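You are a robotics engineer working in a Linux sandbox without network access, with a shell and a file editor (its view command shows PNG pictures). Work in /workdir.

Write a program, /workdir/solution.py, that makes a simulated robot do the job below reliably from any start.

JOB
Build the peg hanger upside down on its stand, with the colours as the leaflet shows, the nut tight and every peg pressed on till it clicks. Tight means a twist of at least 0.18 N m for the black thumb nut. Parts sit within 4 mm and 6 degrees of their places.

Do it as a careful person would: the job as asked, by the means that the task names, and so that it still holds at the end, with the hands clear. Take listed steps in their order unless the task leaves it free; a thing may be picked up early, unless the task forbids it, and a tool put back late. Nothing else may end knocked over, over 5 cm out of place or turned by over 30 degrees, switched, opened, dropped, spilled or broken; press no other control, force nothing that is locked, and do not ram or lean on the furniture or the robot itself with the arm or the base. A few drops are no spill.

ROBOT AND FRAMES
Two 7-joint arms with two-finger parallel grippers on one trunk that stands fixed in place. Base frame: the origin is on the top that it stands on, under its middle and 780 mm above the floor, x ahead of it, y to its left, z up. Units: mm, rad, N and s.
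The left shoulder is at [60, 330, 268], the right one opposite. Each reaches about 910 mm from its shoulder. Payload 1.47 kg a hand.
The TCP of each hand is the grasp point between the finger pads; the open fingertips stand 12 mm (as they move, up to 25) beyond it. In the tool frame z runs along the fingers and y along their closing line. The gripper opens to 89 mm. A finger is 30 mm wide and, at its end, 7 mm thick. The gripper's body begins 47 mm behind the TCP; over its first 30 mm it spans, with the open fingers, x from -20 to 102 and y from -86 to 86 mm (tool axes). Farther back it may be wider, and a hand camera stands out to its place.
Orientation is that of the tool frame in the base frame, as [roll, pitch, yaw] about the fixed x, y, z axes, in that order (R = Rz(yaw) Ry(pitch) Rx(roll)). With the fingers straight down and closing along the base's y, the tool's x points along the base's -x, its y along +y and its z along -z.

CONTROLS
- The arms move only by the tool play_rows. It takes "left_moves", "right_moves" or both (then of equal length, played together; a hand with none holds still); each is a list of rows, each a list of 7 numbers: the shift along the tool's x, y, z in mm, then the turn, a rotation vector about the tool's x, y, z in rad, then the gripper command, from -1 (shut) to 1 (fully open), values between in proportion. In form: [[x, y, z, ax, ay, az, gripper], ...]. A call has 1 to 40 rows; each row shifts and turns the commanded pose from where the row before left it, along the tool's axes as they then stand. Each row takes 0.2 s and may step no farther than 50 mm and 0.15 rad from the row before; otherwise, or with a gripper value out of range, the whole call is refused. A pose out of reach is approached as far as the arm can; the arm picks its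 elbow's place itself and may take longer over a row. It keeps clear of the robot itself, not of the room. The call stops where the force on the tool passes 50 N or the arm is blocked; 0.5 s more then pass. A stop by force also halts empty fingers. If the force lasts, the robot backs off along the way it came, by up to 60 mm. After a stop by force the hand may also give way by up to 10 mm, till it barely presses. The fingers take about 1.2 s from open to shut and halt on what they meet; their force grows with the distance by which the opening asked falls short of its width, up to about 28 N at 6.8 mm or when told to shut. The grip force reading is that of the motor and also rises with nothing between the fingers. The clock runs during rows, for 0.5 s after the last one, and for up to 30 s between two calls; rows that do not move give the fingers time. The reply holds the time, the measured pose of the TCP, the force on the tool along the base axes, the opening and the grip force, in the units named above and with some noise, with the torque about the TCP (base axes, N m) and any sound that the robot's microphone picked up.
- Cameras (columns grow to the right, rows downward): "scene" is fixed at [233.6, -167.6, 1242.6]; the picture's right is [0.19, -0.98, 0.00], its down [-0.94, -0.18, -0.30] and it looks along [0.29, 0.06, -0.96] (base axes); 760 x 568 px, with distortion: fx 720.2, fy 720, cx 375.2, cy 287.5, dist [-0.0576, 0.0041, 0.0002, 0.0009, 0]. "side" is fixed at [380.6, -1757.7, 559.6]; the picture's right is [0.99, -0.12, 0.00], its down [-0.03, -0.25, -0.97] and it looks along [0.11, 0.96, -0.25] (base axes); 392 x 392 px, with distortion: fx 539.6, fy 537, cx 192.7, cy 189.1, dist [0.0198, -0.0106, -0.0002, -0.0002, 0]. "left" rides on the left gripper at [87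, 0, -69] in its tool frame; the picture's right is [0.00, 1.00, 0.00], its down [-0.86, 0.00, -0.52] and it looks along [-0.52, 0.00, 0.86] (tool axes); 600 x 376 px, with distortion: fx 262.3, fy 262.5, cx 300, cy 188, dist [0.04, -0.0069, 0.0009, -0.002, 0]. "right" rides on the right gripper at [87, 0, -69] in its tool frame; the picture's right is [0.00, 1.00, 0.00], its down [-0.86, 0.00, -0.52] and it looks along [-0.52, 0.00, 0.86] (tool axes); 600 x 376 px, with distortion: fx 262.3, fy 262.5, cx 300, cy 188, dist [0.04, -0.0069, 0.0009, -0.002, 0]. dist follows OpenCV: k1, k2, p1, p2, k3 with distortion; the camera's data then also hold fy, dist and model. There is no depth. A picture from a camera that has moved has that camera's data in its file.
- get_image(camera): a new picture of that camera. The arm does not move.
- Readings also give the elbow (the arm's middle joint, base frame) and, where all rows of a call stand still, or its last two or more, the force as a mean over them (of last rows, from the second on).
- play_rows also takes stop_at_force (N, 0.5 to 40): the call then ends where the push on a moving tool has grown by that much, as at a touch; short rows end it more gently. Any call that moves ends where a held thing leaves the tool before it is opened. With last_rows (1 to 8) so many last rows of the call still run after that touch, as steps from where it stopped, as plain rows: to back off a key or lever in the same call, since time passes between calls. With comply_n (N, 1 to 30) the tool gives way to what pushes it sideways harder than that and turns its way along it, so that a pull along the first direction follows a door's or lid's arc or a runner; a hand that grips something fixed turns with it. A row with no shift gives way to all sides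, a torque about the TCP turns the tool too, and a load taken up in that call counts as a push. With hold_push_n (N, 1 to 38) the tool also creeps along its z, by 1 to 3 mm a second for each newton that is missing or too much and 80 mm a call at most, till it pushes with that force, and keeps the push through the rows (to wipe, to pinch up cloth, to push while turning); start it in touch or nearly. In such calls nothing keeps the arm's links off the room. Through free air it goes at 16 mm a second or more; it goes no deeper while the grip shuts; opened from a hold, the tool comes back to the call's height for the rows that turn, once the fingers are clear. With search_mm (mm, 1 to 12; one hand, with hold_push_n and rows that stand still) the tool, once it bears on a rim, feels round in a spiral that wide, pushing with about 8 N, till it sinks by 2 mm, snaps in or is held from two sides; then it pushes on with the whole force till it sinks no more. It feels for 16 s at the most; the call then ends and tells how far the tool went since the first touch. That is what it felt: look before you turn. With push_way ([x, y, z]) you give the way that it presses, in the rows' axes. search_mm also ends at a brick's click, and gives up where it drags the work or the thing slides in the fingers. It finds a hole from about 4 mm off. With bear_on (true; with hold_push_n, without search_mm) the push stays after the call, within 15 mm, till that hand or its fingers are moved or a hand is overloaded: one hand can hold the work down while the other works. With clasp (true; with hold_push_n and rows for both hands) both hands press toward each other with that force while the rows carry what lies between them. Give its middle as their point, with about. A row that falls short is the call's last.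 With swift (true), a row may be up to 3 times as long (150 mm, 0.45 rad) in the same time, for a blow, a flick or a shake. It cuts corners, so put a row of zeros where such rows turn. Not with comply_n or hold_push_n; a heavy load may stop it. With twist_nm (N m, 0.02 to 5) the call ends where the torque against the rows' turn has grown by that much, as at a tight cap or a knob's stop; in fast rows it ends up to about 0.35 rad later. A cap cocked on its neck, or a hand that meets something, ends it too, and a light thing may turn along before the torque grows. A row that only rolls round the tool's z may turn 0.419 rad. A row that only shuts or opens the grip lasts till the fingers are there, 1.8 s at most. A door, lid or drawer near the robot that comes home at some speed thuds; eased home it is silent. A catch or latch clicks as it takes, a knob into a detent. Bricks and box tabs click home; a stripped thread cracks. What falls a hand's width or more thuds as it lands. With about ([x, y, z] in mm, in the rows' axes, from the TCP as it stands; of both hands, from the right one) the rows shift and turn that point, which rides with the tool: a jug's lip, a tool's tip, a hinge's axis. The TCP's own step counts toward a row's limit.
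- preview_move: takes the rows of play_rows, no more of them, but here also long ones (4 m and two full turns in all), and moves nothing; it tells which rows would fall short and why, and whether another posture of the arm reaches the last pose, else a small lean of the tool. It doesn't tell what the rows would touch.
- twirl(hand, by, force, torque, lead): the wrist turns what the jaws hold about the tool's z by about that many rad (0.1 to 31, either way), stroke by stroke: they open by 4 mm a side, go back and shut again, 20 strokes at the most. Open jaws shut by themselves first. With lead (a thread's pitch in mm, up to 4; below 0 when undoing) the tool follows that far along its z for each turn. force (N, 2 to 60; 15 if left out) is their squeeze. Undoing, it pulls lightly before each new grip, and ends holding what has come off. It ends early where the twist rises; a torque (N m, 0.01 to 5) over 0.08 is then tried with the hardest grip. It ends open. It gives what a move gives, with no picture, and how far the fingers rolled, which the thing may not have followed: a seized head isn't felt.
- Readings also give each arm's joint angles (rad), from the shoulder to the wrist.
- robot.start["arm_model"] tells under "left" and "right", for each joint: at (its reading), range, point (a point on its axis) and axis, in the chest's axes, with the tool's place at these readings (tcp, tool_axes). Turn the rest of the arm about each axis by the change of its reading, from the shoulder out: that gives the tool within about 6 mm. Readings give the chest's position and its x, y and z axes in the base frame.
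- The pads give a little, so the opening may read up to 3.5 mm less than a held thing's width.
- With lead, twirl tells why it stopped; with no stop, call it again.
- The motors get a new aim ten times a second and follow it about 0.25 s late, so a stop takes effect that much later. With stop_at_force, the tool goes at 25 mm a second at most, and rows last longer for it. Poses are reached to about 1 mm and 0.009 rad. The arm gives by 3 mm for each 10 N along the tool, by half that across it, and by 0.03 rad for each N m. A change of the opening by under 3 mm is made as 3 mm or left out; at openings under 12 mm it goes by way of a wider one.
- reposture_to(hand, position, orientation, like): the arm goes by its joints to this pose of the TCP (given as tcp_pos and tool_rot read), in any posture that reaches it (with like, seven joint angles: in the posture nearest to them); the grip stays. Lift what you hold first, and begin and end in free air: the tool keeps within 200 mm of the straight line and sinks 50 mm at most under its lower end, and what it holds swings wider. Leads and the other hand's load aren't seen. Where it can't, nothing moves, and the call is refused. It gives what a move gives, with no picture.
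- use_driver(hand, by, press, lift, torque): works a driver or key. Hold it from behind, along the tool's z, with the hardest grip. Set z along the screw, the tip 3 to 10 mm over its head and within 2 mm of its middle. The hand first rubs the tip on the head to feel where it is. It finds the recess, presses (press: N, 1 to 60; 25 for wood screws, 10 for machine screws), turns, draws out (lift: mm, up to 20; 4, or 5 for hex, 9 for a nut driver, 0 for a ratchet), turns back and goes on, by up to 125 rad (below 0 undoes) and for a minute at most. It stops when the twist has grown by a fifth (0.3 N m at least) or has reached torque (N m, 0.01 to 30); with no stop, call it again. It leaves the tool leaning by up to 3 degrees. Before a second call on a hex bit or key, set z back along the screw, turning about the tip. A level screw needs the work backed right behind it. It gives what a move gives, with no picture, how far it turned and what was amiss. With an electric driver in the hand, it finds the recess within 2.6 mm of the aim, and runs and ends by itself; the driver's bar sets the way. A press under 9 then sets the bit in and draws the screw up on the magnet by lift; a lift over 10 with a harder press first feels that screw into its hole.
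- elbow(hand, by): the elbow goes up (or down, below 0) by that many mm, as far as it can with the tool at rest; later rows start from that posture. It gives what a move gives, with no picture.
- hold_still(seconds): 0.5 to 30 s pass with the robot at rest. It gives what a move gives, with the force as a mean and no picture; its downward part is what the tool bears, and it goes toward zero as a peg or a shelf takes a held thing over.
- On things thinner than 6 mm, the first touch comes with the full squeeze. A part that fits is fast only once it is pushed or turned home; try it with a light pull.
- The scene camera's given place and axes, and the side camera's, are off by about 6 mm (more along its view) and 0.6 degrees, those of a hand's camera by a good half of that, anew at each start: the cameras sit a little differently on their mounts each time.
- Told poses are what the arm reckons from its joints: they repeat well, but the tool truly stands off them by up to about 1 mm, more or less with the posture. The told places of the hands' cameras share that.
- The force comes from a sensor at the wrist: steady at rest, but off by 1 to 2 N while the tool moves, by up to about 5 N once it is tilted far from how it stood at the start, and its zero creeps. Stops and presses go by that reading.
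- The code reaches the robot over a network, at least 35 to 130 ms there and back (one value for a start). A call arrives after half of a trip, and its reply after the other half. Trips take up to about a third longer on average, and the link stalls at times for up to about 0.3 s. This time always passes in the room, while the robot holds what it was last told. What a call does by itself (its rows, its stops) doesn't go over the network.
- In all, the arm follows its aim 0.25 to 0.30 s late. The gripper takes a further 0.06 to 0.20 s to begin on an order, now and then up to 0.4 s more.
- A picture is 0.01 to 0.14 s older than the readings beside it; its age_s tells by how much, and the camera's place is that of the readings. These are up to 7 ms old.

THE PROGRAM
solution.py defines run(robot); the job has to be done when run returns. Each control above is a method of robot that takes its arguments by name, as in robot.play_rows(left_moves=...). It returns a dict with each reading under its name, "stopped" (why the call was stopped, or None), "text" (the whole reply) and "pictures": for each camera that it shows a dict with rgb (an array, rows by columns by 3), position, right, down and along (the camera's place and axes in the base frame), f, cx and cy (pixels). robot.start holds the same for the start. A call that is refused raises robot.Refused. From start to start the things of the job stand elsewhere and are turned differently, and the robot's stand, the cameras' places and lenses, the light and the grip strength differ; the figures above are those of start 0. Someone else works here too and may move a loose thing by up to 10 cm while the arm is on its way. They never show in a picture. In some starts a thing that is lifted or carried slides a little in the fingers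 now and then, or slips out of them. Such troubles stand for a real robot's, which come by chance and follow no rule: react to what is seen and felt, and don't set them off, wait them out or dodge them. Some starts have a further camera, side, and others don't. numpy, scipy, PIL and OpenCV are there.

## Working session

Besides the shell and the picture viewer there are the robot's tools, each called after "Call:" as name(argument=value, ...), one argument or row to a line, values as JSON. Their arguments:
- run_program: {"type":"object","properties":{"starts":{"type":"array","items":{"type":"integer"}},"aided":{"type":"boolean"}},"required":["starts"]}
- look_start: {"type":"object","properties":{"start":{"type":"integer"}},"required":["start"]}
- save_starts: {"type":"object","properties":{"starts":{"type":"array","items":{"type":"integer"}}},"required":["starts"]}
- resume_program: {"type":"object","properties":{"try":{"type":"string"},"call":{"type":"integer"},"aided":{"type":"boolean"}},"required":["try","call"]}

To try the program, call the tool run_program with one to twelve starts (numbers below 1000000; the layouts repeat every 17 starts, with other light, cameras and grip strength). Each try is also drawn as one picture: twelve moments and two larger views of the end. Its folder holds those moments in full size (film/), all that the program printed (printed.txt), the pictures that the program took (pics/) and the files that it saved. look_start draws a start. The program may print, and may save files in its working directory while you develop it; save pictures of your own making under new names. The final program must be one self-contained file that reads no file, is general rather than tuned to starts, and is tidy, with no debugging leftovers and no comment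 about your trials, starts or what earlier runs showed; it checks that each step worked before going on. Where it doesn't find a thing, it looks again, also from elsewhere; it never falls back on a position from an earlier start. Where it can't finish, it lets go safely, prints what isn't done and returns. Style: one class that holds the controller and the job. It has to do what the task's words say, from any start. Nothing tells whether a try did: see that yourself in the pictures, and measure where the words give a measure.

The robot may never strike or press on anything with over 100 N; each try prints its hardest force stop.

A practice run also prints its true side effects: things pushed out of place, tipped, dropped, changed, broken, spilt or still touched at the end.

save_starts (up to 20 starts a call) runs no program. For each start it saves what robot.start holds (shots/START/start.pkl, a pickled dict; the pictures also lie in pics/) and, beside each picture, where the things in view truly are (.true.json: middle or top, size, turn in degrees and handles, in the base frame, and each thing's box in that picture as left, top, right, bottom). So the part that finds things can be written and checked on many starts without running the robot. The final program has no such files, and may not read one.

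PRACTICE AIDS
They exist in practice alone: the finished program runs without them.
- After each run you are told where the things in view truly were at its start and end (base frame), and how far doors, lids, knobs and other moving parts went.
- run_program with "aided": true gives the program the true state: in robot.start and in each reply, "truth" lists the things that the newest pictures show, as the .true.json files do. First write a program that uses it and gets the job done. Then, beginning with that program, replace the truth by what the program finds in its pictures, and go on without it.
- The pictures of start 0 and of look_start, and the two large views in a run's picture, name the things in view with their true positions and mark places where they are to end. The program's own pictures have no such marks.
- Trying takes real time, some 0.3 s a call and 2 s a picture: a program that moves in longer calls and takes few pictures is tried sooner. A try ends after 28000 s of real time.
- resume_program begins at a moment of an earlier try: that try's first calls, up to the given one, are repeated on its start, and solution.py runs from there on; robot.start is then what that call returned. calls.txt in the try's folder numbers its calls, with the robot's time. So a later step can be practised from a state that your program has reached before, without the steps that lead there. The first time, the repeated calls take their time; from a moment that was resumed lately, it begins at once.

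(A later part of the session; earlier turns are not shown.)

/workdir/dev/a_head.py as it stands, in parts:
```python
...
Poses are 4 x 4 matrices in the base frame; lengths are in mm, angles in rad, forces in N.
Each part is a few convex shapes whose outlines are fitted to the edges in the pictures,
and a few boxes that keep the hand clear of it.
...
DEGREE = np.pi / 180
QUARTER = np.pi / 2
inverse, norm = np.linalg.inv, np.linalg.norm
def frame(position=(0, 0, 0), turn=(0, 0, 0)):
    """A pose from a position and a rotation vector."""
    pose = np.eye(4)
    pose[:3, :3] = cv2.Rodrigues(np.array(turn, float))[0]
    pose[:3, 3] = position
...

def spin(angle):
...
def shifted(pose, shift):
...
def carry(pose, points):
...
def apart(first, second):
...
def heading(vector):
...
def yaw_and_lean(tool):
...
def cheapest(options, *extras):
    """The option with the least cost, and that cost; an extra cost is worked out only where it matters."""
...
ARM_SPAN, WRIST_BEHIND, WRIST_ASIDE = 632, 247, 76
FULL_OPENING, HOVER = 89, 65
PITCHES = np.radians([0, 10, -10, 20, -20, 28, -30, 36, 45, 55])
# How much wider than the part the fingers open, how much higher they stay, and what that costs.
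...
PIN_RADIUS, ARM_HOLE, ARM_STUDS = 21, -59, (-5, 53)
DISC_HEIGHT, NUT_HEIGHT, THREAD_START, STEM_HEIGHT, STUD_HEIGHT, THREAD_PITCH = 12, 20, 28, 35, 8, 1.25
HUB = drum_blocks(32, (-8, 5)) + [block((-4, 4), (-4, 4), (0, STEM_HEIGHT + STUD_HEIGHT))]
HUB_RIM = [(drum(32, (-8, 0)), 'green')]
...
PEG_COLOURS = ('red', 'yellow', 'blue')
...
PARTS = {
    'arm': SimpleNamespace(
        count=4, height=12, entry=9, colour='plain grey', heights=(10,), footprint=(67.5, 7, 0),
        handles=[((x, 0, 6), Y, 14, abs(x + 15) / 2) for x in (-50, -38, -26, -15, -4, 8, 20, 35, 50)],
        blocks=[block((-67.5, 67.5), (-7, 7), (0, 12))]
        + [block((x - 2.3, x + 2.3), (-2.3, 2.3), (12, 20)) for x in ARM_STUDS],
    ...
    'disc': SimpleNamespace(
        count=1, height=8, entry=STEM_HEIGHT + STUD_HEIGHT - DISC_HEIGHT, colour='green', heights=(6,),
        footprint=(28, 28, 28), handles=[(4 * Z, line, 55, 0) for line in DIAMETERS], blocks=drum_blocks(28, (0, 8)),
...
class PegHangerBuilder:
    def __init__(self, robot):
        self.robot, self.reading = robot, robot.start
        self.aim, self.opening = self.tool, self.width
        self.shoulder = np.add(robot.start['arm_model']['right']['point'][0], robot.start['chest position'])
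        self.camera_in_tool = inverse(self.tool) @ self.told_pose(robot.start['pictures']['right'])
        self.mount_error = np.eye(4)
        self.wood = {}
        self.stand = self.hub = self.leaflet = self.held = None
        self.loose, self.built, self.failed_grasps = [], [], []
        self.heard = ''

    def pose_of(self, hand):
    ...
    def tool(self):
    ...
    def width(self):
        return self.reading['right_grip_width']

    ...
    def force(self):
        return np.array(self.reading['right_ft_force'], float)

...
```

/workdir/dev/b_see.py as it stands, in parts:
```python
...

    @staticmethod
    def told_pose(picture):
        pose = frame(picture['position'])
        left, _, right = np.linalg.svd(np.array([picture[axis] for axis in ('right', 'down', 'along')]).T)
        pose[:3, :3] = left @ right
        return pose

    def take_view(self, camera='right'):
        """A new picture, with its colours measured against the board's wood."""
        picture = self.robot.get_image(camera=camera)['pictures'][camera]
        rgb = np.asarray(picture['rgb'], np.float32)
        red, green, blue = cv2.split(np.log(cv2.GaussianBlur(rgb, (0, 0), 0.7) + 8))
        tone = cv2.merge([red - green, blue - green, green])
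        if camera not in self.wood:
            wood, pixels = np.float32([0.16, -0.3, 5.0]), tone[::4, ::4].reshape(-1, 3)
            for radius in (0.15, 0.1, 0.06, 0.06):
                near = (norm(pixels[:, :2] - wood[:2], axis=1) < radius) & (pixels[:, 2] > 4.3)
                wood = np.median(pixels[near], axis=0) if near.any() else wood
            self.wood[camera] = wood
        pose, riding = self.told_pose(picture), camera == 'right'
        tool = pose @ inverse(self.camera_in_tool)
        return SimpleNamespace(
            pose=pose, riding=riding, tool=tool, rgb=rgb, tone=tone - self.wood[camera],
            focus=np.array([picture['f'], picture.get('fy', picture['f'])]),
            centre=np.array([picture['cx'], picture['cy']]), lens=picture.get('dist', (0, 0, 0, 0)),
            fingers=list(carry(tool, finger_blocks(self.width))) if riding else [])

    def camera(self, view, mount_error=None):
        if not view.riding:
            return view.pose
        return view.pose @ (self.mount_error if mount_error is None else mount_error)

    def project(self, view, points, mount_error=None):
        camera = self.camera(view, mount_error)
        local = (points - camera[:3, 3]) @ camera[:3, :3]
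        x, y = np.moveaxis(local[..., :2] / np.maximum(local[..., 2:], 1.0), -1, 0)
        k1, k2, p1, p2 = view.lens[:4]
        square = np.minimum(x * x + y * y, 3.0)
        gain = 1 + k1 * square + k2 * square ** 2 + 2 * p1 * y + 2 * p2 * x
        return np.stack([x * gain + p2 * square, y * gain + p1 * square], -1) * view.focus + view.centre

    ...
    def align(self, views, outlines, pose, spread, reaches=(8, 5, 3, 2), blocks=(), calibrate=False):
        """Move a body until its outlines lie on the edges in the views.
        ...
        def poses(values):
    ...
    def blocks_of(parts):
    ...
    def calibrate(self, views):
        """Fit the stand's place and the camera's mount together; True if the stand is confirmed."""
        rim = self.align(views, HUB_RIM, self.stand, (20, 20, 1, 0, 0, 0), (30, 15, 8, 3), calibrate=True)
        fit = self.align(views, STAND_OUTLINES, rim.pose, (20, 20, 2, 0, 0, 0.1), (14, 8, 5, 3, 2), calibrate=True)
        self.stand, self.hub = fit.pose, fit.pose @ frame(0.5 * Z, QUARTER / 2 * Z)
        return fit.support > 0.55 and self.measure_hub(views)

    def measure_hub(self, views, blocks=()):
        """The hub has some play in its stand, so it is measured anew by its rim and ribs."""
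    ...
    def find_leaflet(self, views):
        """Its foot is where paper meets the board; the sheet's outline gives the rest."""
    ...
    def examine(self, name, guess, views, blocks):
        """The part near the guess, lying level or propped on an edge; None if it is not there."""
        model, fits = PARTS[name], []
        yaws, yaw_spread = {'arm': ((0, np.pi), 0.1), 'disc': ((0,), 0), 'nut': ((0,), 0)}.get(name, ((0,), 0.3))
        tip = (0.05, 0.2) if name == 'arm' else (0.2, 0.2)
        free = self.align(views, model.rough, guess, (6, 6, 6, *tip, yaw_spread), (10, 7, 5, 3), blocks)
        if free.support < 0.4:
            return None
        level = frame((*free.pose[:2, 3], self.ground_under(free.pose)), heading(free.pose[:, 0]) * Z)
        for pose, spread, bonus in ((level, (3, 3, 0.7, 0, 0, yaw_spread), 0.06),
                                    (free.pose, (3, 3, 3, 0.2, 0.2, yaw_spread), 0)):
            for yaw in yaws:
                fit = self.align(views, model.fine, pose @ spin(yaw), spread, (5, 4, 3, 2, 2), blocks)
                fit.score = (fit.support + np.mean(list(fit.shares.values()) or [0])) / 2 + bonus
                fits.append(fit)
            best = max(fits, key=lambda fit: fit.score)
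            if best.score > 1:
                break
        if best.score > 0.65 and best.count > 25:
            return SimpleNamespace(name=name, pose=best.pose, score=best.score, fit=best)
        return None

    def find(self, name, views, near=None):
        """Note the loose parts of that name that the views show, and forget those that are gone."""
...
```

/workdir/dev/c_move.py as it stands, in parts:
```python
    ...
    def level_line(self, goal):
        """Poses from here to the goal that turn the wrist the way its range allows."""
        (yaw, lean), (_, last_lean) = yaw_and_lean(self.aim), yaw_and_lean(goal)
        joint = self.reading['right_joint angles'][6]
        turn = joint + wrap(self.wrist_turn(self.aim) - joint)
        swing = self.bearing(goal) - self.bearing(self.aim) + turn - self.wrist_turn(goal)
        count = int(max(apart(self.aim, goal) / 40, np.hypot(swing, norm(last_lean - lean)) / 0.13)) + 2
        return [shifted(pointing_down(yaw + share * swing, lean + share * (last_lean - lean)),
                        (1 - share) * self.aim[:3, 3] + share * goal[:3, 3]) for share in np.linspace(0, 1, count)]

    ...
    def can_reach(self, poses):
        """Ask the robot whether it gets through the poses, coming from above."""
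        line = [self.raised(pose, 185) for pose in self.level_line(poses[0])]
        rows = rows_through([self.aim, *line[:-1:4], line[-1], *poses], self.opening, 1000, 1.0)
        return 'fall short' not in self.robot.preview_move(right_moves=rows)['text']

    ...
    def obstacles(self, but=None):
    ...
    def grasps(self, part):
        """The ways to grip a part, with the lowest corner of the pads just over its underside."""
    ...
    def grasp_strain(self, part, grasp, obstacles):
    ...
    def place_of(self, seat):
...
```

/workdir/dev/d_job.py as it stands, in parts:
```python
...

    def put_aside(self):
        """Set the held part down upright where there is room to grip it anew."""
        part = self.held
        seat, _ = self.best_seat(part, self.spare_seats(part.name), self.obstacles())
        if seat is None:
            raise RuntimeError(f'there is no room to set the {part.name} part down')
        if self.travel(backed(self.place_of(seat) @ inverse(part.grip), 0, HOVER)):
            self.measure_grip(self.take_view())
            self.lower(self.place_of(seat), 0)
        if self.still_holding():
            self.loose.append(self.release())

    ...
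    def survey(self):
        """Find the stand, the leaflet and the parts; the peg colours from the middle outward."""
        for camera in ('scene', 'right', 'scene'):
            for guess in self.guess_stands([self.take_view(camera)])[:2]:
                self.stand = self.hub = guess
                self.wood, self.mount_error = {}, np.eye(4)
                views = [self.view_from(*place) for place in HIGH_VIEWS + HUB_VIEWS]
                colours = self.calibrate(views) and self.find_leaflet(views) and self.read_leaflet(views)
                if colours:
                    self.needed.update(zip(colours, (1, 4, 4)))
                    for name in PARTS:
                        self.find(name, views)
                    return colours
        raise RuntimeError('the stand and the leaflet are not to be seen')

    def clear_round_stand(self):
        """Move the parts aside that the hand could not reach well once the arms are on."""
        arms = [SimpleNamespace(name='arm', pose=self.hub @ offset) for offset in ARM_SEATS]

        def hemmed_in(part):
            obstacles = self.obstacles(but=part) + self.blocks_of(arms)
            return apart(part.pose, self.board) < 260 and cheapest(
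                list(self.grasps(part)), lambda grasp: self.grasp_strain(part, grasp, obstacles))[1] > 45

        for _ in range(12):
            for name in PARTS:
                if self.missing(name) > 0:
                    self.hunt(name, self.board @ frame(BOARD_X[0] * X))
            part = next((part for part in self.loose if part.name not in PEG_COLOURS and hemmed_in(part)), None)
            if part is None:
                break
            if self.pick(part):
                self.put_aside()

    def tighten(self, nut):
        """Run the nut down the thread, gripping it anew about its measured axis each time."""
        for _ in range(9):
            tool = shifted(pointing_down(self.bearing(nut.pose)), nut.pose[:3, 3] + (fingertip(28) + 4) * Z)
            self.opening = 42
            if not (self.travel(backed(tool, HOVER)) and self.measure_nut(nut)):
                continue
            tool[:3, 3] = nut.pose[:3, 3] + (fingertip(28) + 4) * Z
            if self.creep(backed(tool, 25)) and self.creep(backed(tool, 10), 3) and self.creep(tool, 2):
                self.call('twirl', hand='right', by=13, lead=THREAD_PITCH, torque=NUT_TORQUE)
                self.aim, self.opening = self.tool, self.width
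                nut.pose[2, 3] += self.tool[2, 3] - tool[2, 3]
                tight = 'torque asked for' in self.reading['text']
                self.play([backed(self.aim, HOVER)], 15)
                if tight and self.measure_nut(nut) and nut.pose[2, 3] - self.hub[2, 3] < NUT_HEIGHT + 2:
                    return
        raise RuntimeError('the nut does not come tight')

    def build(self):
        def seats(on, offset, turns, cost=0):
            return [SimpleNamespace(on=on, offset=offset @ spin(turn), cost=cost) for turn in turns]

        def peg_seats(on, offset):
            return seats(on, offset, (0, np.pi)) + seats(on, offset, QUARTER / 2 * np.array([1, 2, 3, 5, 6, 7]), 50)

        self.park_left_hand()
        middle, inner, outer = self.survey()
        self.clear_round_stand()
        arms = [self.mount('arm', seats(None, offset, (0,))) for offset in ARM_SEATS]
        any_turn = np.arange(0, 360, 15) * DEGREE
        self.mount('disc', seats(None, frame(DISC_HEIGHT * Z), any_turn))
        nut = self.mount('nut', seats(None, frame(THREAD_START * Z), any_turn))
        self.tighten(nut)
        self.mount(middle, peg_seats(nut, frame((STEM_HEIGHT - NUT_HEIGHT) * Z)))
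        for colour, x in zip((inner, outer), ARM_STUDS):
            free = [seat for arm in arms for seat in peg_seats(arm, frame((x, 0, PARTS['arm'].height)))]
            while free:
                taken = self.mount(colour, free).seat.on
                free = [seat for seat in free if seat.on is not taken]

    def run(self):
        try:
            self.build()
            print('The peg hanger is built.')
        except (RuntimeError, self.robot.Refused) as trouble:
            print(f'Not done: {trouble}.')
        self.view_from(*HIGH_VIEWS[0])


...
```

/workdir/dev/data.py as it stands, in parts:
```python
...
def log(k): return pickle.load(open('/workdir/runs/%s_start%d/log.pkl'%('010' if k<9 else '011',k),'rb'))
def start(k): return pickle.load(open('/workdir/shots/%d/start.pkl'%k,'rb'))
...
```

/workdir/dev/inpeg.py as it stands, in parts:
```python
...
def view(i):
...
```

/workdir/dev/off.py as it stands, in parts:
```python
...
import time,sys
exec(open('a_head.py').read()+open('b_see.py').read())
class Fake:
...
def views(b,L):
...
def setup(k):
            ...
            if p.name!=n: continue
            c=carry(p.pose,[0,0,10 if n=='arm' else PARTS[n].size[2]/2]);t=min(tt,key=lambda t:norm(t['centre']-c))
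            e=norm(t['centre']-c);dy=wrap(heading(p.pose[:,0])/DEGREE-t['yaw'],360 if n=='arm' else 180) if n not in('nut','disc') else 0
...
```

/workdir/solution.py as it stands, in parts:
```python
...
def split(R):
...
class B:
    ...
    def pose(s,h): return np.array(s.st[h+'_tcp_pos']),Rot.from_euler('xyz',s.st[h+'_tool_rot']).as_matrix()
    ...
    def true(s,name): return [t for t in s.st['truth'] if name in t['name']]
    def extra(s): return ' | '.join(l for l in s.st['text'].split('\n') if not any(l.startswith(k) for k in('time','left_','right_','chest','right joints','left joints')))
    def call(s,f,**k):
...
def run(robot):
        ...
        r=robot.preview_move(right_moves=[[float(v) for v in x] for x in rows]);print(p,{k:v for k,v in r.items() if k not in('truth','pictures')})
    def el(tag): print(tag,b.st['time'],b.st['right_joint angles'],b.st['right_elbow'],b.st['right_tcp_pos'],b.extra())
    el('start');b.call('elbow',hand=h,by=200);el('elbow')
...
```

```bash
cd /workdir/dev; python - <<'E'
s=open('a_head.py').read()
s=s.replace('''HUB = drum_blocks''','''ARM_SEATS = [spin(k * QUARTER) @ frame((PIN_RADIUS - ARM_HOLE) * X) for k in range(4)]
HUB = drum_blocks''')
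s=s.replace('''FULL_OPENING, HOVER = 89, 65
''','''FULL_OPENING, HOVER, PRESS_LIMIT, NUT_TORQUE = 89, 65, 39, 0.26
# Where a part is tried on its seat, one try after the other.
NUDGES = np.array([(0, 0, 0), (0, 0, 0), (1, 0, 0), (-1, 0, 0), (0, 1, 0), (0, -1, 0), (2, 0, 0), (-2, 0, 0)])
''')
s=s.replace("        self.heard = ''\n","        self.needed = {name: {'arm': len(ARM_SEATS)}.get(name, 1) for name in PARTS}\n        self.heard = ''\n")
s=s.replace("count=4, ","").replace("count=1, ","")
open('a_head.py','w').write(s)
s=open('b_see.py').read()
s=s.replace("best.count > 25:\n            return SimpleNamespace(name=name, pose=best.pose, score=best.score, fit=best)","best.count > 14:\n            return SimpleNamespace(name=name, pose=best.pose, score=best.score)")
s+='''
    @staticmethod
    def misfit(name, first, second):
        """How far a part's corners lie apart in two poses."""
        corners = PARTS[name].blocks[0]
        return norm(carry(first, corners) - carry(second, corners), axis=1).max()

    def measure_grip(self, view):
        """See how the held part lies in the fingers; it can only have slid between the pads."""
        part, pads = self.held, frame(15 * Z)
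        in_pads = inverse(pads) @ part.grip
        outlines = [(carry(in_pads, shape), colour) for shape, colour in PARTS[part.name].fine]
        kept = self.align([view], outlines, view.tool @ pads, (0.3, 0.4, 0.3, 0.004, 0.004, 0.004), (3, 2, 2))
        slid = self.align([view], outlines, view.tool @ pads, (4, 0.4, 4, 0.004, 0.1, 0.004), (14, 9, 5, 3, 2))
        fit = slid if slid.support > kept.support + 0.1 else kept
        part.grip = inverse(view.tool) @ fit.pose @ in_pads
        return fit.support > 0.4

    def measure_built(self, part, view, spread=(1.5, 1.5, 0.3, 0, 0, 0.02), blocks=()):
        """The fit of a part of the hanger, which may have shifted a little."""
        blocks = list(blocks) + self.blocks_of(other for other in self.built if other is not part)
        blocks += list(carry(self.hub, HUB[-1:]))
        fit = self.align([view], PARTS[part.name].fine, part.pose, spread, (6, 4, 3, 2, 2), blocks)
        if fit.support > 0.5 and fit.count > 14:
            part.pose = fit.pose
        return part.pose is fit.pose

    def measure_seat(self, seat, view):
        load = carry(view.tool @ self.held.grip, PARTS[self.held.name].blocks)
        return self.measure_built(seat.on, view, blocks=load) if seat.on else self.measure_hub([view], load)

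    def measure_nut(self, nut):
        return self.measure_built(nut, self.take_view(), (1.5, 1.5, 1, 0, 0, 0))

    def sits(self, part, views):
        """Whether a part that was let go is seen on its seat."""
        place = part.pose = self.place_of(part.seat)
        seen = self.measure_built(part, views[0], (2, 2, 2, 0.01, 0.03, 0.03))
        height = abs(carry(inverse(place) @ part.pose, PARTS[part.name].blocks[0]) - PARTS[part.name].blocks[0])[:, 2].max()
        if not seen or height > 3.5 or apart(place, part.pose) > 4:
            return False
        part.pose = place
        return self.measure_built(part, views[0], (2, 2, 0.3, 0, 0, 0.03))
'''
open('b_see.py','w').write(s)
s=open('d_job.py').read()
s=s.replace('''                nut.pose[2, 3] += self.tool[2, 3] - tool[2, 3]
''','''                sunk = min(self.reading['fingers rolled'] * THREAD_PITCH / (2 * np.pi), nut.pose[2, 3] - self.hub[2, 3] - NUT_HEIGHT)
                nut.pose = shifted(nut.pose, -sunk * Z)
''')
s=s.replace('''        self.tighten(nut)
''','''        self.tighten(nut)
        nut.pose = shifted(self.stand, (*(nut.pose - self.stand)[:2, 3], self.hub[2, 3] - self.stand[2, 3] + NUT_HEIGHT))
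''')
s=s.replace("    def run(self):","    def run(self):")
open('d_job.py','w').write(s)
E
cat > z_debug.py <<'E'


# ---- development only ----
import pickle, time, traceback, os
np.set_printoptions(precision=2, suppress=True, linewidth=200)
class _Robot:
    def __init__(s, robot):
        s.r=robot; s.start=robot.start; s.Refused=robot.Refused; s.n=0; s.pics=0; s.log=[]; s.truth=robot.start.get('truth',[])
    def __getattr__(s, name):
        def f(**k):
            r=getattr(s.r,name)(**k); s.n+=name!='preview_move'; s.pics+=name=='get_image'
            if r.get('truth'): s.truth=r['truth']
            d={a:b for a,b in r.items() if a!='pictures'}
            if name=='get_image': d['pictures']={c:{**p,'rgb':cv2.imencode('.png',np.asarray(p['rgb'],np.uint8))[1]} for c,p in r['pictures'].items()}
            s.log.append((name,k,d))
            if name=='preview_move':
                if 'short' in r['text']: _out('  preview:',r['text'][28:150])
            elif name!='get_image':
                ex=' | '.join(l for l in r['text'].split('\n') if not l.startswith(('time','left_','right_','chest','right joints','left joints')))
                ex=ex.replace("the force on the tool changed by as much as was asked; the commanded pose now lies on the row's line, as far along as the tool got",'touch')
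                _out('  #%d %s t%.0f'%(s.n,name[:5],r['time']),r['right_tcp_pos'],'F',r['right_ft_force'],'w',r['right_grip_width'],'j7 %.2f'%r['right_joint angles'][6],ex)
            return r
        return f
_depth=[0]; _file=open('trace.txt','w'); _state={}
def _out(*a): print(' '*_depth[0]+' '.join(str(x) for x in a),file=_file,flush=True)
def _f(x):
    if isinstance(x,np.ndarray) and x.shape==(4,4):
        if x[2,2]<-0.3:
            y,l=yaw_and_lean(x); return 'T(%.1f %.1f %.1f y%.1f p%.0f r%.0f)'%(*x[:3,3],y/DEGREE,l[1]/DEGREE,l[0]/DEGREE)
        return 'P(%.1f %.1f %.1f y%.1f t%.1f)'%(*x[:3,3],heading(x[:,0])/DEGREE,np.arccos(min(x[2,2],1))/DEGREE)
    if isinstance(x,SimpleNamespace):
        if hasattr(x,'name'): return x.name+_f(x.pose)+('s%.2f'%x.score if hasattr(x,'score') else '')
        if hasattr(x,'opening'): return 'grasp(c%.0f o%.0f %s)'%(x.cost,x.opening,_f(inverse(x.grip)))
        if hasattr(x,'offset'): return 'seat'+_f(_state['b'].place_of(x))
        if hasattr(x,'support'): return 'fit(%s %.2f n%d)'%(_f(x.pose),x.support,x.count)
        return '.'
    if isinstance(x,(list,tuple)): return '[%d]'%len(x) if len(x)>3 else '['+' '.join(_f(y) for y in x)+']'
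    if isinstance(x,float): return '%.2f'%x
    return str(x) if not isinstance(x,np.ndarray) else '~'
def _true(name,pose):
    c=carry(pose,[0,0,10 if name=='arm' else PARTS[name].height/2]); tt=[t for t in _state['b'].robot.truth if name+' ' in t['name']+' ']
    if not tt: return ''
    t=min(tt,key=lambda t:norm(t['centre']-c)); return 'TRUE %s y%s t%s d%s'%(t['centre'],t['yaw'],t['tilt'],(t['centre']-c).round(1))
def _wrap(name,extra=None,enter=False):
    g=getattr(PegHangerBuilder,name,None)
    if g is None: return
    def f(s,*a,**k):
        t0=time.process_time()
        if enter: _out('>',name,*[_f(x) for x in a],'call',s.robot.n); _depth[0]+=1
        if name in('mount','tighten'): _snap(s)
        _state['fits']=[]
        try: r=g(s,*a,**k)
        finally: _depth[0]-=enter
        _out('<' if enter else '=',name,*([] if enter else [_f(x) for x in a[:1]]),'->',_f(r),extra(s,a,r) if extra else '','pic',s.robot.pics,'%.1fs'%(time.process_time()-t0))
        return r
    setattr(PegHangerBuilder,name,f)
_snaps={}
def _snap(s): _snaps[s.robot.n]=pickle.dumps({k:v for k,v in s.__dict__.items() if k!='robot'})
_align=PegHangerBuilder.align
def _al(s,*a,**k):
    r=_align(s,*a,**k); _state.setdefault('fits',[]).append(r); return r
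PegHangerBuilder.align=_al
_fits=lambda s,a,r:' '.join(_f(x) for x in _state['fits'][-3:])
for _n in ('mount','fetch','pick','insert','put_aside','hunt','tighten','survey','clear_round_stand','press','true_up','check','drag'): _wrap(_n,enter=True)
for _n in ('plan','lower','travel','calibrate','find_leaflet','read_leaflet','release'): _wrap(_n)
_wrap('find',lambda s,a,r:' '.join(_f(p)+' '+_true(p.name,p.pose) for p in s.loose if p.name==a[0]))
_wrap('measure_grip',lambda s,a,r:_fits(s,a,r)+' now '+_f(s.tool@s.held.grip)+_true(s.held.name,s.tool@s.held.grip) if s.held else '')
_wrap('measure_hub',_fits);_wrap('measure_built',lambda s,a,r:_fits(s,a,r)+_true(a[0].name,a[0].pose));_wrap('sits')
def run(robot):
    r=_Robot(robot); b=_state['b']=PegHangerBuilder(r)
    try: b.run()
    except Exception: print(traceback.format_exc()[-700:])
    finally:
        print('calls',r.n,'pics',r.pics,'time',b.reading['time'],'cpu %.0f'%time.process_time())
        pickle.dump((r.start,r.log,_snaps),open('log.pkl','wb'))
E
cat > build.sh <<'E'
#!/bin/bash
cd /workdir/dev; cat a_head.py b_see.py c_move.py d_job.py > ../solution.py
[ "$1" = final ] || cat z_debug.py >> ../solution.py
python -m py_compile ../solution.py && wc -l ../solution.py
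E
chmod +x build.sh; ./build.sh
sed -i 's/exec(open(.a_head.py.).read()+open(.b_see.py.).read())/exec("".join(open("\/workdir\/dev\/"+f).read() for f in ("a_head.py","b_see.py","c_move.py","d_job.py")))/; s/PARTS\[n\].size\[2\]/PARTS[n].height/; s/,n%d.%(e,dy,tl,t\[.tilt.\],p.fit.count)/'"'"'%(e,dy,tl,t["tilt"])/' off.py
cat > plan_test.py <<'E'
from off import *
class R(Fake):
    def preview_move(s,**k): return {'text':''}
def show(g,p):
    if g is None: return 'NONE'
    t=p.pose@inverse(g.grip);y,l=yaw_and_lean(t);return 'y%.0f p%.0f o%.0f x%.0f z%.0f'%(y/DEGREE,l[1]/DEGREE,g.opening,inverse(g.grip)[0,3],t[2,3])
for k in eval(sys.argv[1]):
    b,V,T,g,ok=setup(k);b.find_leaflet(V[:11]);b.robot.preview_move=lambda **k:{'text':''}
    for n in PARTS: b.find(n,V[:-3] if n not in PEG_COLOURS else V[:4]+V[-3:])
    arms=[SimpleNamespace(name='arm',pose=b.hub@o) for o in ARM_SEATS]
    t0=time.time();o=[]
    for p in b.loose:
        if p.name in PEG_COLOURS and k: continue
        ob=b.obstacles(but=p)
        g,c=cheapest(list(b.grasps(p)),lambda g:b.grasp_strain(p,g,ob))
        ob=ob+b.blocks_of(arms)
        g2,c2=cheapest(list(b.grasps(p)),lambda g:b.grasp_strain(p,g,ob))
        if c2>20 or k==0: o.append('   %s %s c%.0f %s | with arms c%.0f %s'%(p.name,carry(inverse(b.board),p.pose[:3,3]).round(),c,show(g,p),c2,show(g2,p)))
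    print(k,len(b.loose),'%.1fs'%(time.time()-t0));print('\n'.join(o))
E
(python plan_test.py "range(0,9)" > o1.txt 2>&1 & python plan_test.py "range(9,17)" > o2.txt 2>&1; wait); cat o1.txt o2.txt
```

```text
1162 ../solution.py
0 14 2.4s
   arm [-153.   63.    0.] c40 y40 p0 o28 x-15 z36 | with arms c46 y40 p10 o28 x-12 z38
   arm [-252.   -6.   -0.] c28 y25 p0 o28 x-15 z35 | with arms c28 y25 p0 o28 x-15 z35
   arm [-282.  -58.    0.] c21 y-135 p10 o28 x-18 z38 | with arms c21 y-135 p10 o28 x-18 z38
   arm [ -77. -119.   -0.] c35 y-125 p0 o28 x-50 z35 | with arms c47 y55 p28 o28 x-49 z39
   disc [-97. -41.   0.] c34 y-0 p20 o69 x4 z36 | with arms c34 y-0 p20 o69 x4 z36
   red [310.  50.  -0.] c30 y43 p45 o26 x-10 z64 | with arms c30 y43 p45 o26 x-10 z64
   yellow [191. -20.  -0.] c9 y43 p10 o26 x-2 z68 | with arms c9 y43 p10 o26 x-2 z68
   yellow [190. -90.  -0.] c10 y45 p20 o26 x-5 z67 | with arms c10 y45 p20 o26 x-5 z67
   yellow [250. -90.  -0.] c18 y46 p36 o26 x-8 z65 | with arms c18 y46 p36 o26 x-8 z65
   yellow [310. -90.  -0.] c44 y43 p45 o26 x-10 z64 | with arms c44 y43 p45 o26 x-10 z64
   blue [250.  49.   0.] c14 y42 p28 o26 x-7 z67 | with arms c14 y42 p28 o26 x-7 z67
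   blue [310. -20.  -0.] c35 y44 p45 o26 x-10 z64 | with arms c35 y44 p45 o26 x-10 z64
   blue [190.  50.   0.] c5 y48 p10 o26 x-2 z68 | with arms c5 y48 p10 o26 x-2 z68
   blue [250. -20.  -0.] c14 y45 p28 o26 x-7 z67 | with arms c14 y45 p28 o26 x-7 z67
1 15 1.4s
   arm [-245.  -64.   -0.] c24 y45 p0 o28 x-4 z36 | with arms c24 y45 p0 o28 x-4 z36
   arm [-170.   43.   -1.] c24 y52 p10 o28 x-12 z38 | with arms c24 y52 p10 o28 x-12 z38
   arm [ -51. -106.   -0.] c42 y100 p10 o28 x47 z38 | with arms c53 y100 p36 o28 x52 z40
2 15 1.0s
   arm [-206.   48.   -0.] c43 y45 p0 o21 x-15 z35 | with arms c43 y45 p0 o21 x-15 z35
   arm [-246.   86.   -0.] c52 y45 p-20 o28 x-55 z38 | with arms c52 y45 p-20 o28 x-55 z38
3 15 2.4s
   arm [-246.   86.   -0.] c40 y45 p0 o28 x-26 z36 | with arms c40 y45 p0 o28 x-26 z36
   arm [-70. -39.  -0.] cinf NONE | with arms cinf NONE
   disc [-383.  -29.   -3.] c26 y-122 p45 o69 x10 z34 | with arms c26 y-122 p45 o69 x10 z34
4 15 1.9s
   arm [-277.  -30.   -0.] c31 y173 p10 o28 x-18 z38 | with arms c31 y173 p10 o28 x-18 z38
   arm [-84. -24.   0.] c46 y110 p10 o28 x5 z38 | with arms cinf NONE
   arm [-246.   86.   -0.] c40 y45 p0 o28 x-26 z35 | with arms c40 y45 p0 o28 x-26 z35
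5 15 0.7s
   arm [-245.   86.    1.] c40 y45 p0 o28 x-26 z36 | with arms c40 y45 p0 o28 x-26 z36
   arm [ -38. -129.   -0.] c20 y19 p0 o28 x-4 z35 | with arms c31 y19 p0 o28 x8 z35
6 15 2.5s
   arm [-189.  -57.   -1.] c21 y43 p0 o28 x-4 z34 | with arms c23 y43 p10 o28 x5 z37
   arm [-346.  -16.   -0.] c35 y-144 p28 o28 x-16 z39 | with arms c35 y-144 p28 o28 x-16 z39
   nut [-64.  42.   0.] c58 y180 p0 o35 x-0 z38 | with arms cinf NONE
7 15 1.5s
   arm [-116.  -39.    0.] c20 y112 p0 o28 x-15 z36 | with arms c61 y-68 p0 o21 x-38 z36
   arm [-245.   86.   -0.] c40 y45 p0 o28 x-26 z35 | with arms c40 y45 p0 o28 x-26 z35
   arm [-376.  -63.   -2.] c31 y-27 p-29 o28 x-17 z37 | with arms c31 y-27 p-29 o28 x-17 z37
8 15 0.5s

9 15 1.0s
   arm [-360.  -17.   -0.] c27 y118 p45 o28 x2 z38 | with arms c27 y118 p45 o28 x2 z38
   nut [-306.   12.    0.] c25 y30 p0 o42 x0 z35 | with arms c25 y30 p0 o42 x0 z35
10 15 1.4s
   arm [-157.   39.   -0.] c26 y30 p10 o28 x-1 z38 | with arms c26 y30 p10 o28 x-1 z38
   arm [-246.   85.    0.] c40 y45 p0 o28 x-26 z36 | with arms c40 y45 p0 o28 x-26 z36
   disc [ -15. -100.   -1.] c9 y-15 p0 o69 x0 z32 | with arms c36 y-30 p-10 o69 x-1 z34
11 15 0.9s
   arm [-294.    5.   -1.] c33 y31 p-20 o28 x-20 z39 | with arms c33 y31 p-20 o28 x-20 z39
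   arm [-246.   85.   -1.] c40 y44 p0 o28 x-26 z36 | with arms c40 y44 p0 o28 x-26 z36
12 15 2.0s
   arm [-245.  -14.   -0.] c24 y45 p0 o28 x-15 z37 | with arms c24 y45 p0 o28 x-15 z37
   arm [-245.   36.   -0.] c29 y45 p0 o28 x-15 z37 | with arms c29 y45 p0 o28 x-15 z37
   arm [-85. -21.  -0.] c52 y-16 p10 o28 x32 z39 | with arms cinf NONE
13 15 1.0s
   arm [-245.  -14.   -0.] c24 y45 p0 o28 x-15 z35 | with arms c24 y45 p0 o28 x-15 z35
   arm [-144. -106.   -0.] c23 y123 p10 o28 x17 z37 | with arms c27 y123 p45 o28 x2 z38
   arm [-127.   31.   -0.] c20 y49 p10 o28 x5 z37 | with arms c22 y49 p20 o28 x3 z39
   disc [ -16. -110.   -0.] c2 y-15 p0 o69 x0 z32 | with arms c22 y-15 p0 o69 x0 z32
14 15 1.0s
   arm [-365.  -39.   -1.] c21 y114 p45 o28 x-9 z38 | with arms c21 y114 p45 o28 x-9 z38
   arm [-245.   86.   -1.] c40 y45 p0 o28 x-26 z36 | with arms c40 y45 p0 o28 x-26 z36
   arm [-123.   31.   -0.] c21 y49 p28 o28 x-5 z40 | with arms c21 y49 p28 o28 x-5 z40
15 15 1.5s
   arm [-97.   6.  -0.] c38 y-20 p0 o28 x20 z36 | with arms cinf NONE
   arm [-246.   86.   -1.] c40 y45 p0 o28 x-26 z36 | with arms c40 y45 p0 o28 x-26 z36
16 15 1.3s
   arm [-246.  -15.   -0.] c37 y-135 p20 o28 x-31 z38 | with arms c37 y-135 p20 o28 x-31 z38
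   disc [ -30. -105.   -0.] c19 y-15 p0 o69 x0 z32 | with arms c25 y-0 p-20 o69 x-4 z35
```

```bash
cd /workdir/dev; sed -i 's/\[0, 10, -10, 20, -20, 28, -30, 36, 45, 55\]/[0, 10, -10, 20, -20, 28, -30, 34, 40, 46, 55]/' a_head.py; ./build.sh
```

```text
1162 ../solution.py
```

Call:
run_program(
  starts=[8],
  aided=true,
)

```text
start 8: the program ran to its end; ended at 520 s after 212 calls; force stops 0; side effects: none; picture: runs/013_start8/film.png
truly, at the start (base frame, mm): grey hanger arm middle [242.0, -230.0, 19.0], turned -146.0 degrees; grey hanger arm middle [331.0, -377.0, 19.0], turned 123.0 degrees; grey hanger arm middle [411.0, -144.0, 19.0], turned -26.0 degrees; grey hanger arm middle [362.0, -255.0, 19.0], turned 45.0 degrees; green clamp disc middle [433.0, -328.0, 13.0], turned -90.0 degrees; black thumb nut middle [490.0, -210.0, 16.0], turned -79.0 degrees; yellow swivel peg middle [689.0, 32.0, 39.0], turned 45.0 degrees; yellow swivel peg middle [732.0, 74.0, 39.0], turned 45.0 degrees; yellow swivel peg middle [774.0, 117.0, 39.0], turned 45.0 degrees; yellow swivel peg middle [640.0, 82.0, 39.0], turned 45.0 degrees; blue swivel peg middle [682.0, 124.0, 39.0], turned 45.0 degrees; blue swivel peg middle [725.0, 166.0, 39.0], turned 44.0 degrees; blue swivel peg middle [590.0, 132.0, 39.0], turned 45.0 degrees; blue swivel peg middle [633.0, 174.0, 39.0], turned 45.0 degrees; red swivel peg middle [676.0, 216.0, 39.0], turned 45.0 degrees; spray nozzle middle [404.0, 641.0, 199.0], turned to 90.0 degrees (shut 0.0, open 90.0)
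truly, at the end (base frame, mm): grey hanger arm middle [571.0, -33.0, 99.0], turned 4.0 degrees; grey hanger arm middle [494.0, -117.0, 99.0], turned -87.0 degrees; grey hanger arm middle [487.0, 43.0, 99.0], turned 93.0 degrees; grey hanger arm middle [410.0, -41.0, 99.0], turned -176.0 degrees; green clamp disc middle [490.0, -38.0, 105.0], turned -27.0 degrees; black thumb nut middle [490.0, -37.0, 115.0], turned -31.0 degrees; yellow swivel peg middle [689.0, 32.0, 39.0], turned 45.0 degrees; yellow swivel peg middle [732.0, 74.0, 39.0], turned 45.0 degrees; yellow swivel peg middle [774.0, 117.0, 39.0], turned 45.0 degrees; yellow swivel peg middle [640.0, 82.0, 39.0], turned 45.0 degrees; blue swivel peg middle [682.0, 124.0, 39.0], turned 45.0 degrees; blue swivel peg middle [725.0, 166.0, 39.0], turned 44.0 degrees; blue swivel peg middle [590.0, 132.0, 39.0], turned 45.0 degrees; blue swivel peg middle [633.0, 174.0, 39.0], turned 45.0 degrees; red swivel peg middle [490.0, -37.0, 154.0], turned 45.0 degrees; spray nozzle middle [404.0, 641.0, 199.0], turned to 90.0 degrees (shut 0.0, open 90.0)
truly, parts that move: spray nozzle turns from 0 (shut) to 90 (open) degrees: 90 at the start, 90 to 90 on the way, 90 at the end
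Not done: the hand finds no way to grip the yellow part.
calls 205 pics 39 time 520.1 cpu 16
```

```bash
cd /workdir; cut -c1-235 runs/013_start8/trace.txt | sed -n '18,125p'
```

```text
   #18 play_ t32 [468.9, -19.3, 144.7] F [-0.3, 0.2, 0.1] w 88.7 j7 1.54 
 = travel T(468.9 -19.2 144.9 y-45.0 p0 r-0) -> True  pic 8 0.0s
   #20 play_ t36 [462.4, -121.0, 184.9] F [-0.1, -0.2, 0.2] w 88.7 j7 -0.30 
   #21 play_ t37 [462.6, -121.7, 144.5] F [-0.3, 0.2, 0.1] w 88.7 j7 -0.28 
 = travel T(462.1 -120.9 144.9 y45.0 p0 r-0) -> True  pic 9 0.0s
   #23 play_ t39 [431.4, -81.9, 149.4] F [0.0, -0.5, 0.2] w 88.7 j7 -0.85 
   #24 play_ t40 [431.6, -81.5, 144.7] F [0.2, -0.3, 0.2] w 88.7 j7 -0.87 
 = travel T(431.2 -81.2 145.7 y45.0 p30 r-0) -> True  pic 10 0.0s
   #26 play_ t44 [486.5, -49.8, 183.9] F [-0.3, 0.0, -0.3] w 88.7 j7 -1.72 
   #27 play_ t45 [486.6, -50.5, 143.8] F [-0.3, 0.0, 0.2] w 88.7 j7 -1.71 
 = travel T(486.0 -49.9 144.9 y135.0 p0 r-0) -> True  pic 11 0.0s
 = measure_hub [11] -> True fit(P(490.4 -38.0 89.7 y89.7 t0.0) 0.87 n718) fit(P(490.5 -38.1 89.7 y89.7 t0.0) 0.84 n1279) pic 12 0.3s
 = calibrate [11] -> True  pic 12 1.0s
 = find_leaflet [11] -> True  pic 12 0.2s
 = read_leaflet [11] -> [red yellow blue]  pic 12 0.1s
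 = find arm -> None armP(361.1 -255.7 9.4 y44.8 t0.0)s1.05 TRUE [362.0, -255.0, 19.0] y45.0 t0 d[ 0.9  0.7 -0.4] armP(241.7 -230.8 9.0 y-146.0 t0.0)s1.03 TRUE [242.0, -230.0, 19.0] y-146.0 t0 d[0.3 0.8 0. ] armP(331.0 -377.1 9.4 y123.4
 = find disc -> None discP(432.6 -328.0 9.3 y44.7 t0.0)s1.03 TRUE [433.0, -328.0, 13.0] y-90.0 t0 d[ 0.4 -0.  -0.3] pic 12 0.5s
 = find nut -> None nutP(489.0 -210.2 9.2 y44.7 t0.0)s0.97 TRUE [490.0, -210.0, 16.0] y-79.0 t0 d[1.  0.2 0.3] pic 12 0.8s
 = find red -> None redP(674.9 214.7 9.3 y51.9 t0.0)s0.91 TRUE [676.0, 216.0, 39.0] y45.0 t0 d[ 1.1  1.3 -0.3] pic 12 1.1s
 = find yellow -> None yellowP(688.3 31.7 9.2 y41.3 t0.0)s1.02 TRUE [689.0, 32.0, 39.0] y45.0 t0 d[ 0.7  0.3 -0.2] yellowP(773.6 116.0 9.0 y43.8 t0.0)s0.94 TRUE [774.0, 117.0, 39.0] y45.0 t0 d[ 0.4  1.  -0. ] yellowP(639.1 81.4 9.0 y44
 = find blue -> None blueP(724.3 165.5 9.2 y44.5 t0.0)s1.05 TRUE [725.0, 166.0, 39.0] y44.0 t0 d[ 0.7  0.5 -0.2] blueP(589.8 130.8 9.1 y48.6 t0.0)s1.00 TRUE [590.0, 132.0, 39.0] y45.0 t0 d[ 0.2  1.2 -0.1] blueP(681.4 122.7 9.2 y44.5 t0
< survey -> [red yellow blue]  pic 12 10.0s
> clear_round_stand call 28
< clear_round_stand -> None  pic 12 0.2s
> mount arm [seatP(490.8 41.9 89.7 y89.7 t0.0)] call 28
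 > fetch arm [seatP(490.8 41.9 89.7 y89.7 t0.0)] call 28
  > pick armP(410.8 -144.2 9.3 y-25.6 t0.0)s1.01 [seatP(490.8 41.9 89.7 y89.7 t0.0)] call 28
   = plan armP(410.8 -144.2 9.3 y-25.6 t0.0)s1.01 -> grasp(c0 o28 T(-15.0 -0.0 27.2 y-180.0 p-0 r-0))  pic 12 0.0s
     #29 play_ t57 [397.2, -137.8, 184.1] F [-0.2, 0.1, 0.3] w 27.9 j7 -2.24 
     #30 play_ t58 [397.4, -138.3, 101.0] F [0.3, 0.5, 0.3] w 27.9 j7 -2.20 
   = travel T(397.3 -137.7 101.5 y154.4 p0 r-0) -> True  pic 12 0.0s
     #32 play_ t59 [397.6, -137.8, 91.2] F [-0.1, 0.3, 0.3] w 27.9 j7 -2.19 
     #33 play_ t62 [397.3, -137.4, 53.9] F [-0.1, 0.4, 0.2] w 27.9 j7 -2.14 
     #34 play_ t64 [397.4, -137.6, 36.9] F [0.1, 0.3, 0.2] w 27.9 j7 -2.13 
     #35 play_ t65 [397.3, -137.6, 36.8] F [0.2, 0.3, 0.1] w 13.9 j7 -2.13 
     #36 play_ t67 [397.3, -137.5, 48.6] F [-0.1, -0.1, 0.0] w 13.9 j7 -2.15 
     #37 play_ t68 [397.5, -137.2, 101.7] F [0.0, 0.0, 0.2] w 13.9 j7 -2.21 
  < pick -> True  pic 13 0.2s
 < fetch -> None  pic 13 0.2s
 > insert [seatP(490.8 41.9 89.7 y89.7 t0.0)] call 37
    #38 play_ t76 [490.3, 26.8, 197.7] F [-0.4, 0.2, -0.5] w 13.9 j7 2.34 
  = travel T(490.7 27.2 196.5 y-90.3 p0 r0) -> True  pic 13 0.0s
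  = measure_grip . -> True fit(T(489.7 26.7 182.9 y-89.7 p0 r-0) 0.60 n79) fit(T(489.8 25.9 184.2 y-89.7 p1 r-0) 0.59 n81) now P(490.7 41.9 170.0 y90.2 t0.3)TRUE [490.0, 42.0, 180.0] y90.0 t0 d[-0.7  0.1 -0. ] pic 14 0.0s
  = measure_hub [.] -> True fit(P(490.4 -38.1 89.7 y89.7 t0.0) 0.96 n106) fit(P(490.4 -38.1 89.7 y89.8 t0.0) 0.95 n193) pic 14 0.0s
    #40 play_ t80 [490.3, 26.5, 140.3] F [0.1, 0.4, -0.4] w 13.9 j7 2.38 
    #41 play_ t81 [490.7, 26.6, 134.1] F [-0.4, 0.1, -0.4] w 13.9 j7 2.37 
    #42 play_ t82 [490.1, 27.3, 131.7] F [-0.2, 0.1, -0.3] w 13.9 j7 2.38 
    #43 play_ t84 [490.4, 26.5, 127.7] F [-0.1, 0.3, -0.3] w 13.9 j7 2.37 
    #44 play_ t87 [490.4, 26.4, 116.9] F [-0.4, -0.3, 0.4] w 13.9 j7 2.38 stopped in row 15 (right hand): touch
  = lower P(490.8 41.9 89.7 y89.8 t0.0) -> -0.58  pic 14 0.0s
 < insert -> seatP(490.8 41.9 89.7 y89.8 t0.0)  pic 14 0.1s
   #45 play_ t88 [490.3, 26.4, 116.8] F [-0.2, -0.1, -0.2] w 26.0 j7 2.38 
   #46 play_ t90 [490.3, 27.1, 136.6] F [0.0, 0.2, -0.1] w 26.0 j7 2.37 
   #47 play_ t91 [490.6, 27.4, 191.8] F [-0.1, 0.0, 0.1] w 26.0 j7 2.35 
 = release -> armP(490.7 41.4 89.2 y89.8 t0.3)s1.01  pic 14 0.0s
 = measure_built armP(489.9 41.3 89.9 y89.8 t0.1)s1.01 -> True fit(P(489.9 41.3 89.9 y89.8 t0.1) 0.84 n121)TRUE [490.0, 42.0, 99.0] y90.0 t0 d[ 0.1  0.7 -0.9] pic 15 0.0s
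 = measure_built armP(489.9 41.3 89.7 y89.8 t0.0)s1.01 -> True fit(P(489.9 41.3 89.7 y89.8 t0.0) 0.85 n123)TRUE [490.0, 42.0, 99.0] y90.0 t0 d[ 0.1  0.7 -0.7] pic 15 0.0s
 = sits armP(489.9 41.3 89.7 y89.8 t0.0)s1.01 -> True  pic 15 0.0s
< mount -> armP(489.9 41.3 89.7 y89.8 t0.0)s1.01  pic 15 0.4s
> mount arm [seatP(410.4 -37.8 89.7 y179.8 t0.0)] call 48
 > fetch arm [seatP(410.4 -37.8 89.7 y179.8 t0.0)] call 48
  > pick armP(361.1 -255.7 9.4 y44.8 t0.0)s1.05 [seatP(410.4 -37.8 89.7 y179.8 t0.0)] call 48
   = plan armP(361.1 -255.7 9.4 y44.8 t0.0)s1.05 -> grasp(c0 o28 T(-15.0 0.0 27.2 y-180.0 p-0 r-0))  pic 15 0.1s
     #49 play_ t94 [349.9, -265.6, 185.9] F [-0.2, 0.3, -0.3] w 28.8 j7 2.53 
     #50 play_ t96 [349.9, -265.9, 102.5] F [0.0, 0.0, -0.1] w 28.8 j7 2.53 
   = travel T(350.5 -266.3 101.6 y-135.2 p0 r-0) -> True  pic 15 0.0s
     #52 play_ t97 [351.3, -266.6, 91.3] F [-0.3, 0.4, 0.0] w 28.8 j7 2.54 
     #53 play_ t100 [350.9, -265.4, 55.1] F [0.2, -0.2, 0.1] w 28.8 j7 2.55 
     #54 play_ t102 [350.9, -266.3, 35.8] F [-0.3, 0.2, 0.1] w 28.8 j7 2.55 
     #55 play_ t103 [350.7, -266.3, 35.8] F [0.0, 0.4, -0.1] w 13.9 j7 2.54 
     #56 play_ t105 [350.6, -266.5, 47.6] F [-0.3, 0.2, -0.3] w 13.9 j7 2.54 
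     #57 play_ t106 [351.2, -266.4, 100.7] F [-0.1, 0.0, -0.4] w 13.9 j7 2.52 
  < pick -> True  pic 16 0.2s
 < fetch -> None  pic 16 0.2s
 > insert [seatP(410.4 -37.8 89.7 y179.8 t0.0)] call 57
    #58 play_ t111 [425.4, -38.1, 195.5] F [0.1, 0.2, -0.4] w 13.9 j7 0.68 
  = travel T(425.8 -37.9 195.5 y-0.2 p-0 r0) -> True  pic 16 0.0s
  = measure_grip . -> True fit(T(424.9 -38.5 180.8 y-0.2 p-0 r-0) 0.63 n84) fit(T(425.6 -38.4 181.8 y-0.2 p0 r-0) 0.61 n84) now P(410.3 -37.7 168.8 y179.7 t0.1)TRUE [410.0, -38.0, 179.0] y180.0 t0 d[-0.3 -0.3  0.2] pic 17 0.0s
  = measure_hub [.] -> True fit(P(490.0 -38.0 89.7 y89.8 t0.0) 0.96 n95) fit(P(490.1 -38.1 89.7 y90.3 t0.0) 0.91 n165) pic 17 0.0s
    #60 play_ t115 [425.1, -39.8, 138.6] F [-0.3, 0.1, -0.2] w 13.9 j7 0.68 
    #61 play_ t116 [425.7, -39.2, 133.6] F [-0.2, 0.2, -0.2] w 13.9 j7 0.68 
    #62 play_ t117 [425.2, -37.9, 130.2] F [-0.3, 0.4, -0.3] w 13.9 j7 0.69 
    #63 play_ t118 [425.2, -39.0, 126.4] F [-0.2, 0.0, -0.1] w 13.9 j7 0.68 
    #64 play_ t122 [425.7, -38.9, 115.8] F [-0.5, 0.1, 0.7] w 13.9 j7 0.68 stopped in row 14 (right hand): touch
  = lower P(410.1 -38.5 89.7 y-179.7 t0.0) -> -0.64  pic 17 0.0s
 < insert -> seatP(410.1 -38.5 89.7 y-179.7 t0.0)  pic 17 0.1s
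   #65 play_ t123 [425.6, -38.9, 115.8] F [-0.3, 0.3, 0.3] w 26.0 j7 0.68 
   #66 play_ t125 [425.5, -39.1, 135.9] F [-0.3, 0.2, 0.1] w 26.0 j7 0.68 
   #67 play_ t126 [425.7, -39.0, 191.4] F [-0.7, 0.5, 0.0] w 26.0 j7 0.66 
 = release -> armP(410.5 -38.6 89.1 y-179.6 t0.3)s1.05  pic 17 0.0s
 = measure_built armP(410.1 -39.3 89.9 y-179.7 t0.2)s1.05 -> True fit(P(410.1 -39.3 89.9 y-179.7 t0.2) 0.83 n120)TRUE [410.0, -39.0, 99.0] y-180.0 t0 d[-0.1  0.3 -0.9] pic 18 0.0s
 = measure_built armP(410.1 -39.3 89.7 y-179.7 t0.0)s1.05 -> True fit(P(410.1 -39.3 89.7 y-179.7 t0.0) 0.84 n121)TRUE [410.0, -39.0, 99.0] y-180.0 t0 d[-0.1  0.3 -0.7] pic 18 0.0s
 = sits armP(410.1 -39.3 89.7 y-179.7 t0.0)s1.05 -> True  pic 18 0.0s
< mount -> armP(410.1 -39.3 89.7 y-179.7 t0.0)s1.05  pic 18 0.4s
> mount arm [seatP(490.5 -118.1 89.7 y-89.7 t0.0)] call 68
 > fetch arm [seatP(490.5 -118.1 89.7 y-89.7 t0.0)] call 68
  > pick armP(331.0 -377.1 9.4 y123.4 t0.0)s1.02 [seatP(490.5 -118.1 89.7 y-89.7 t0.0)] call 68
   = plan armP(331.0 -377.1 9.4 y123.4 t0.0)s1.02 -> grasp(c0 o28 T(-15.0 -0.0 27.2 y180.0 p-0 r-0))  pic 18 0.0s
     #69 play_ t129 [337.7, -390.0, 149.8] F [-0.7, 0.3, 0.2] w 28.8 j7 0.90 
     #70 play_ t131 [337.8, -389.3, 102.4] F [-0.3, 0.2, 0.2] w 28.8 j7 0.89 
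   = travel T(339.2 -389.7 101.6 y-56.6 p0 r-0) -> True  pic 18 0.0s
     #72 play_ t132 [340.0, -390.5, 91.1] F [-0.4, 0.3, 0.2] w 28.8 j7 0.89 
     #73 play_ t134 [339.8, -389.1, 54.0] F [-0.1, 0.4, 0.0] w 28.8 j7 0.86 
     #74 play_ t136 [339.1, -390.2, 36.8] F [-0.3, 0.2, -0.1] w 28.8 j7 0.85 
     #75 play_ t138 [339.1, -390.2, 36.8] F [-0.2, 0.0, 0.0] w 13.9 j7 0.85 
     #76 play_ t139 [339.1, -390.4, 48.9] F [-0.3, 0.2, -0.2] w 13.9 j7 0.86 
     #77 play_ t141 [339.4, -390.2, 101.4] F [-0.1, 0.6, -0.2] w 13.9 j7 0.88 
  < pick -> True  pic 19 0.2s
```

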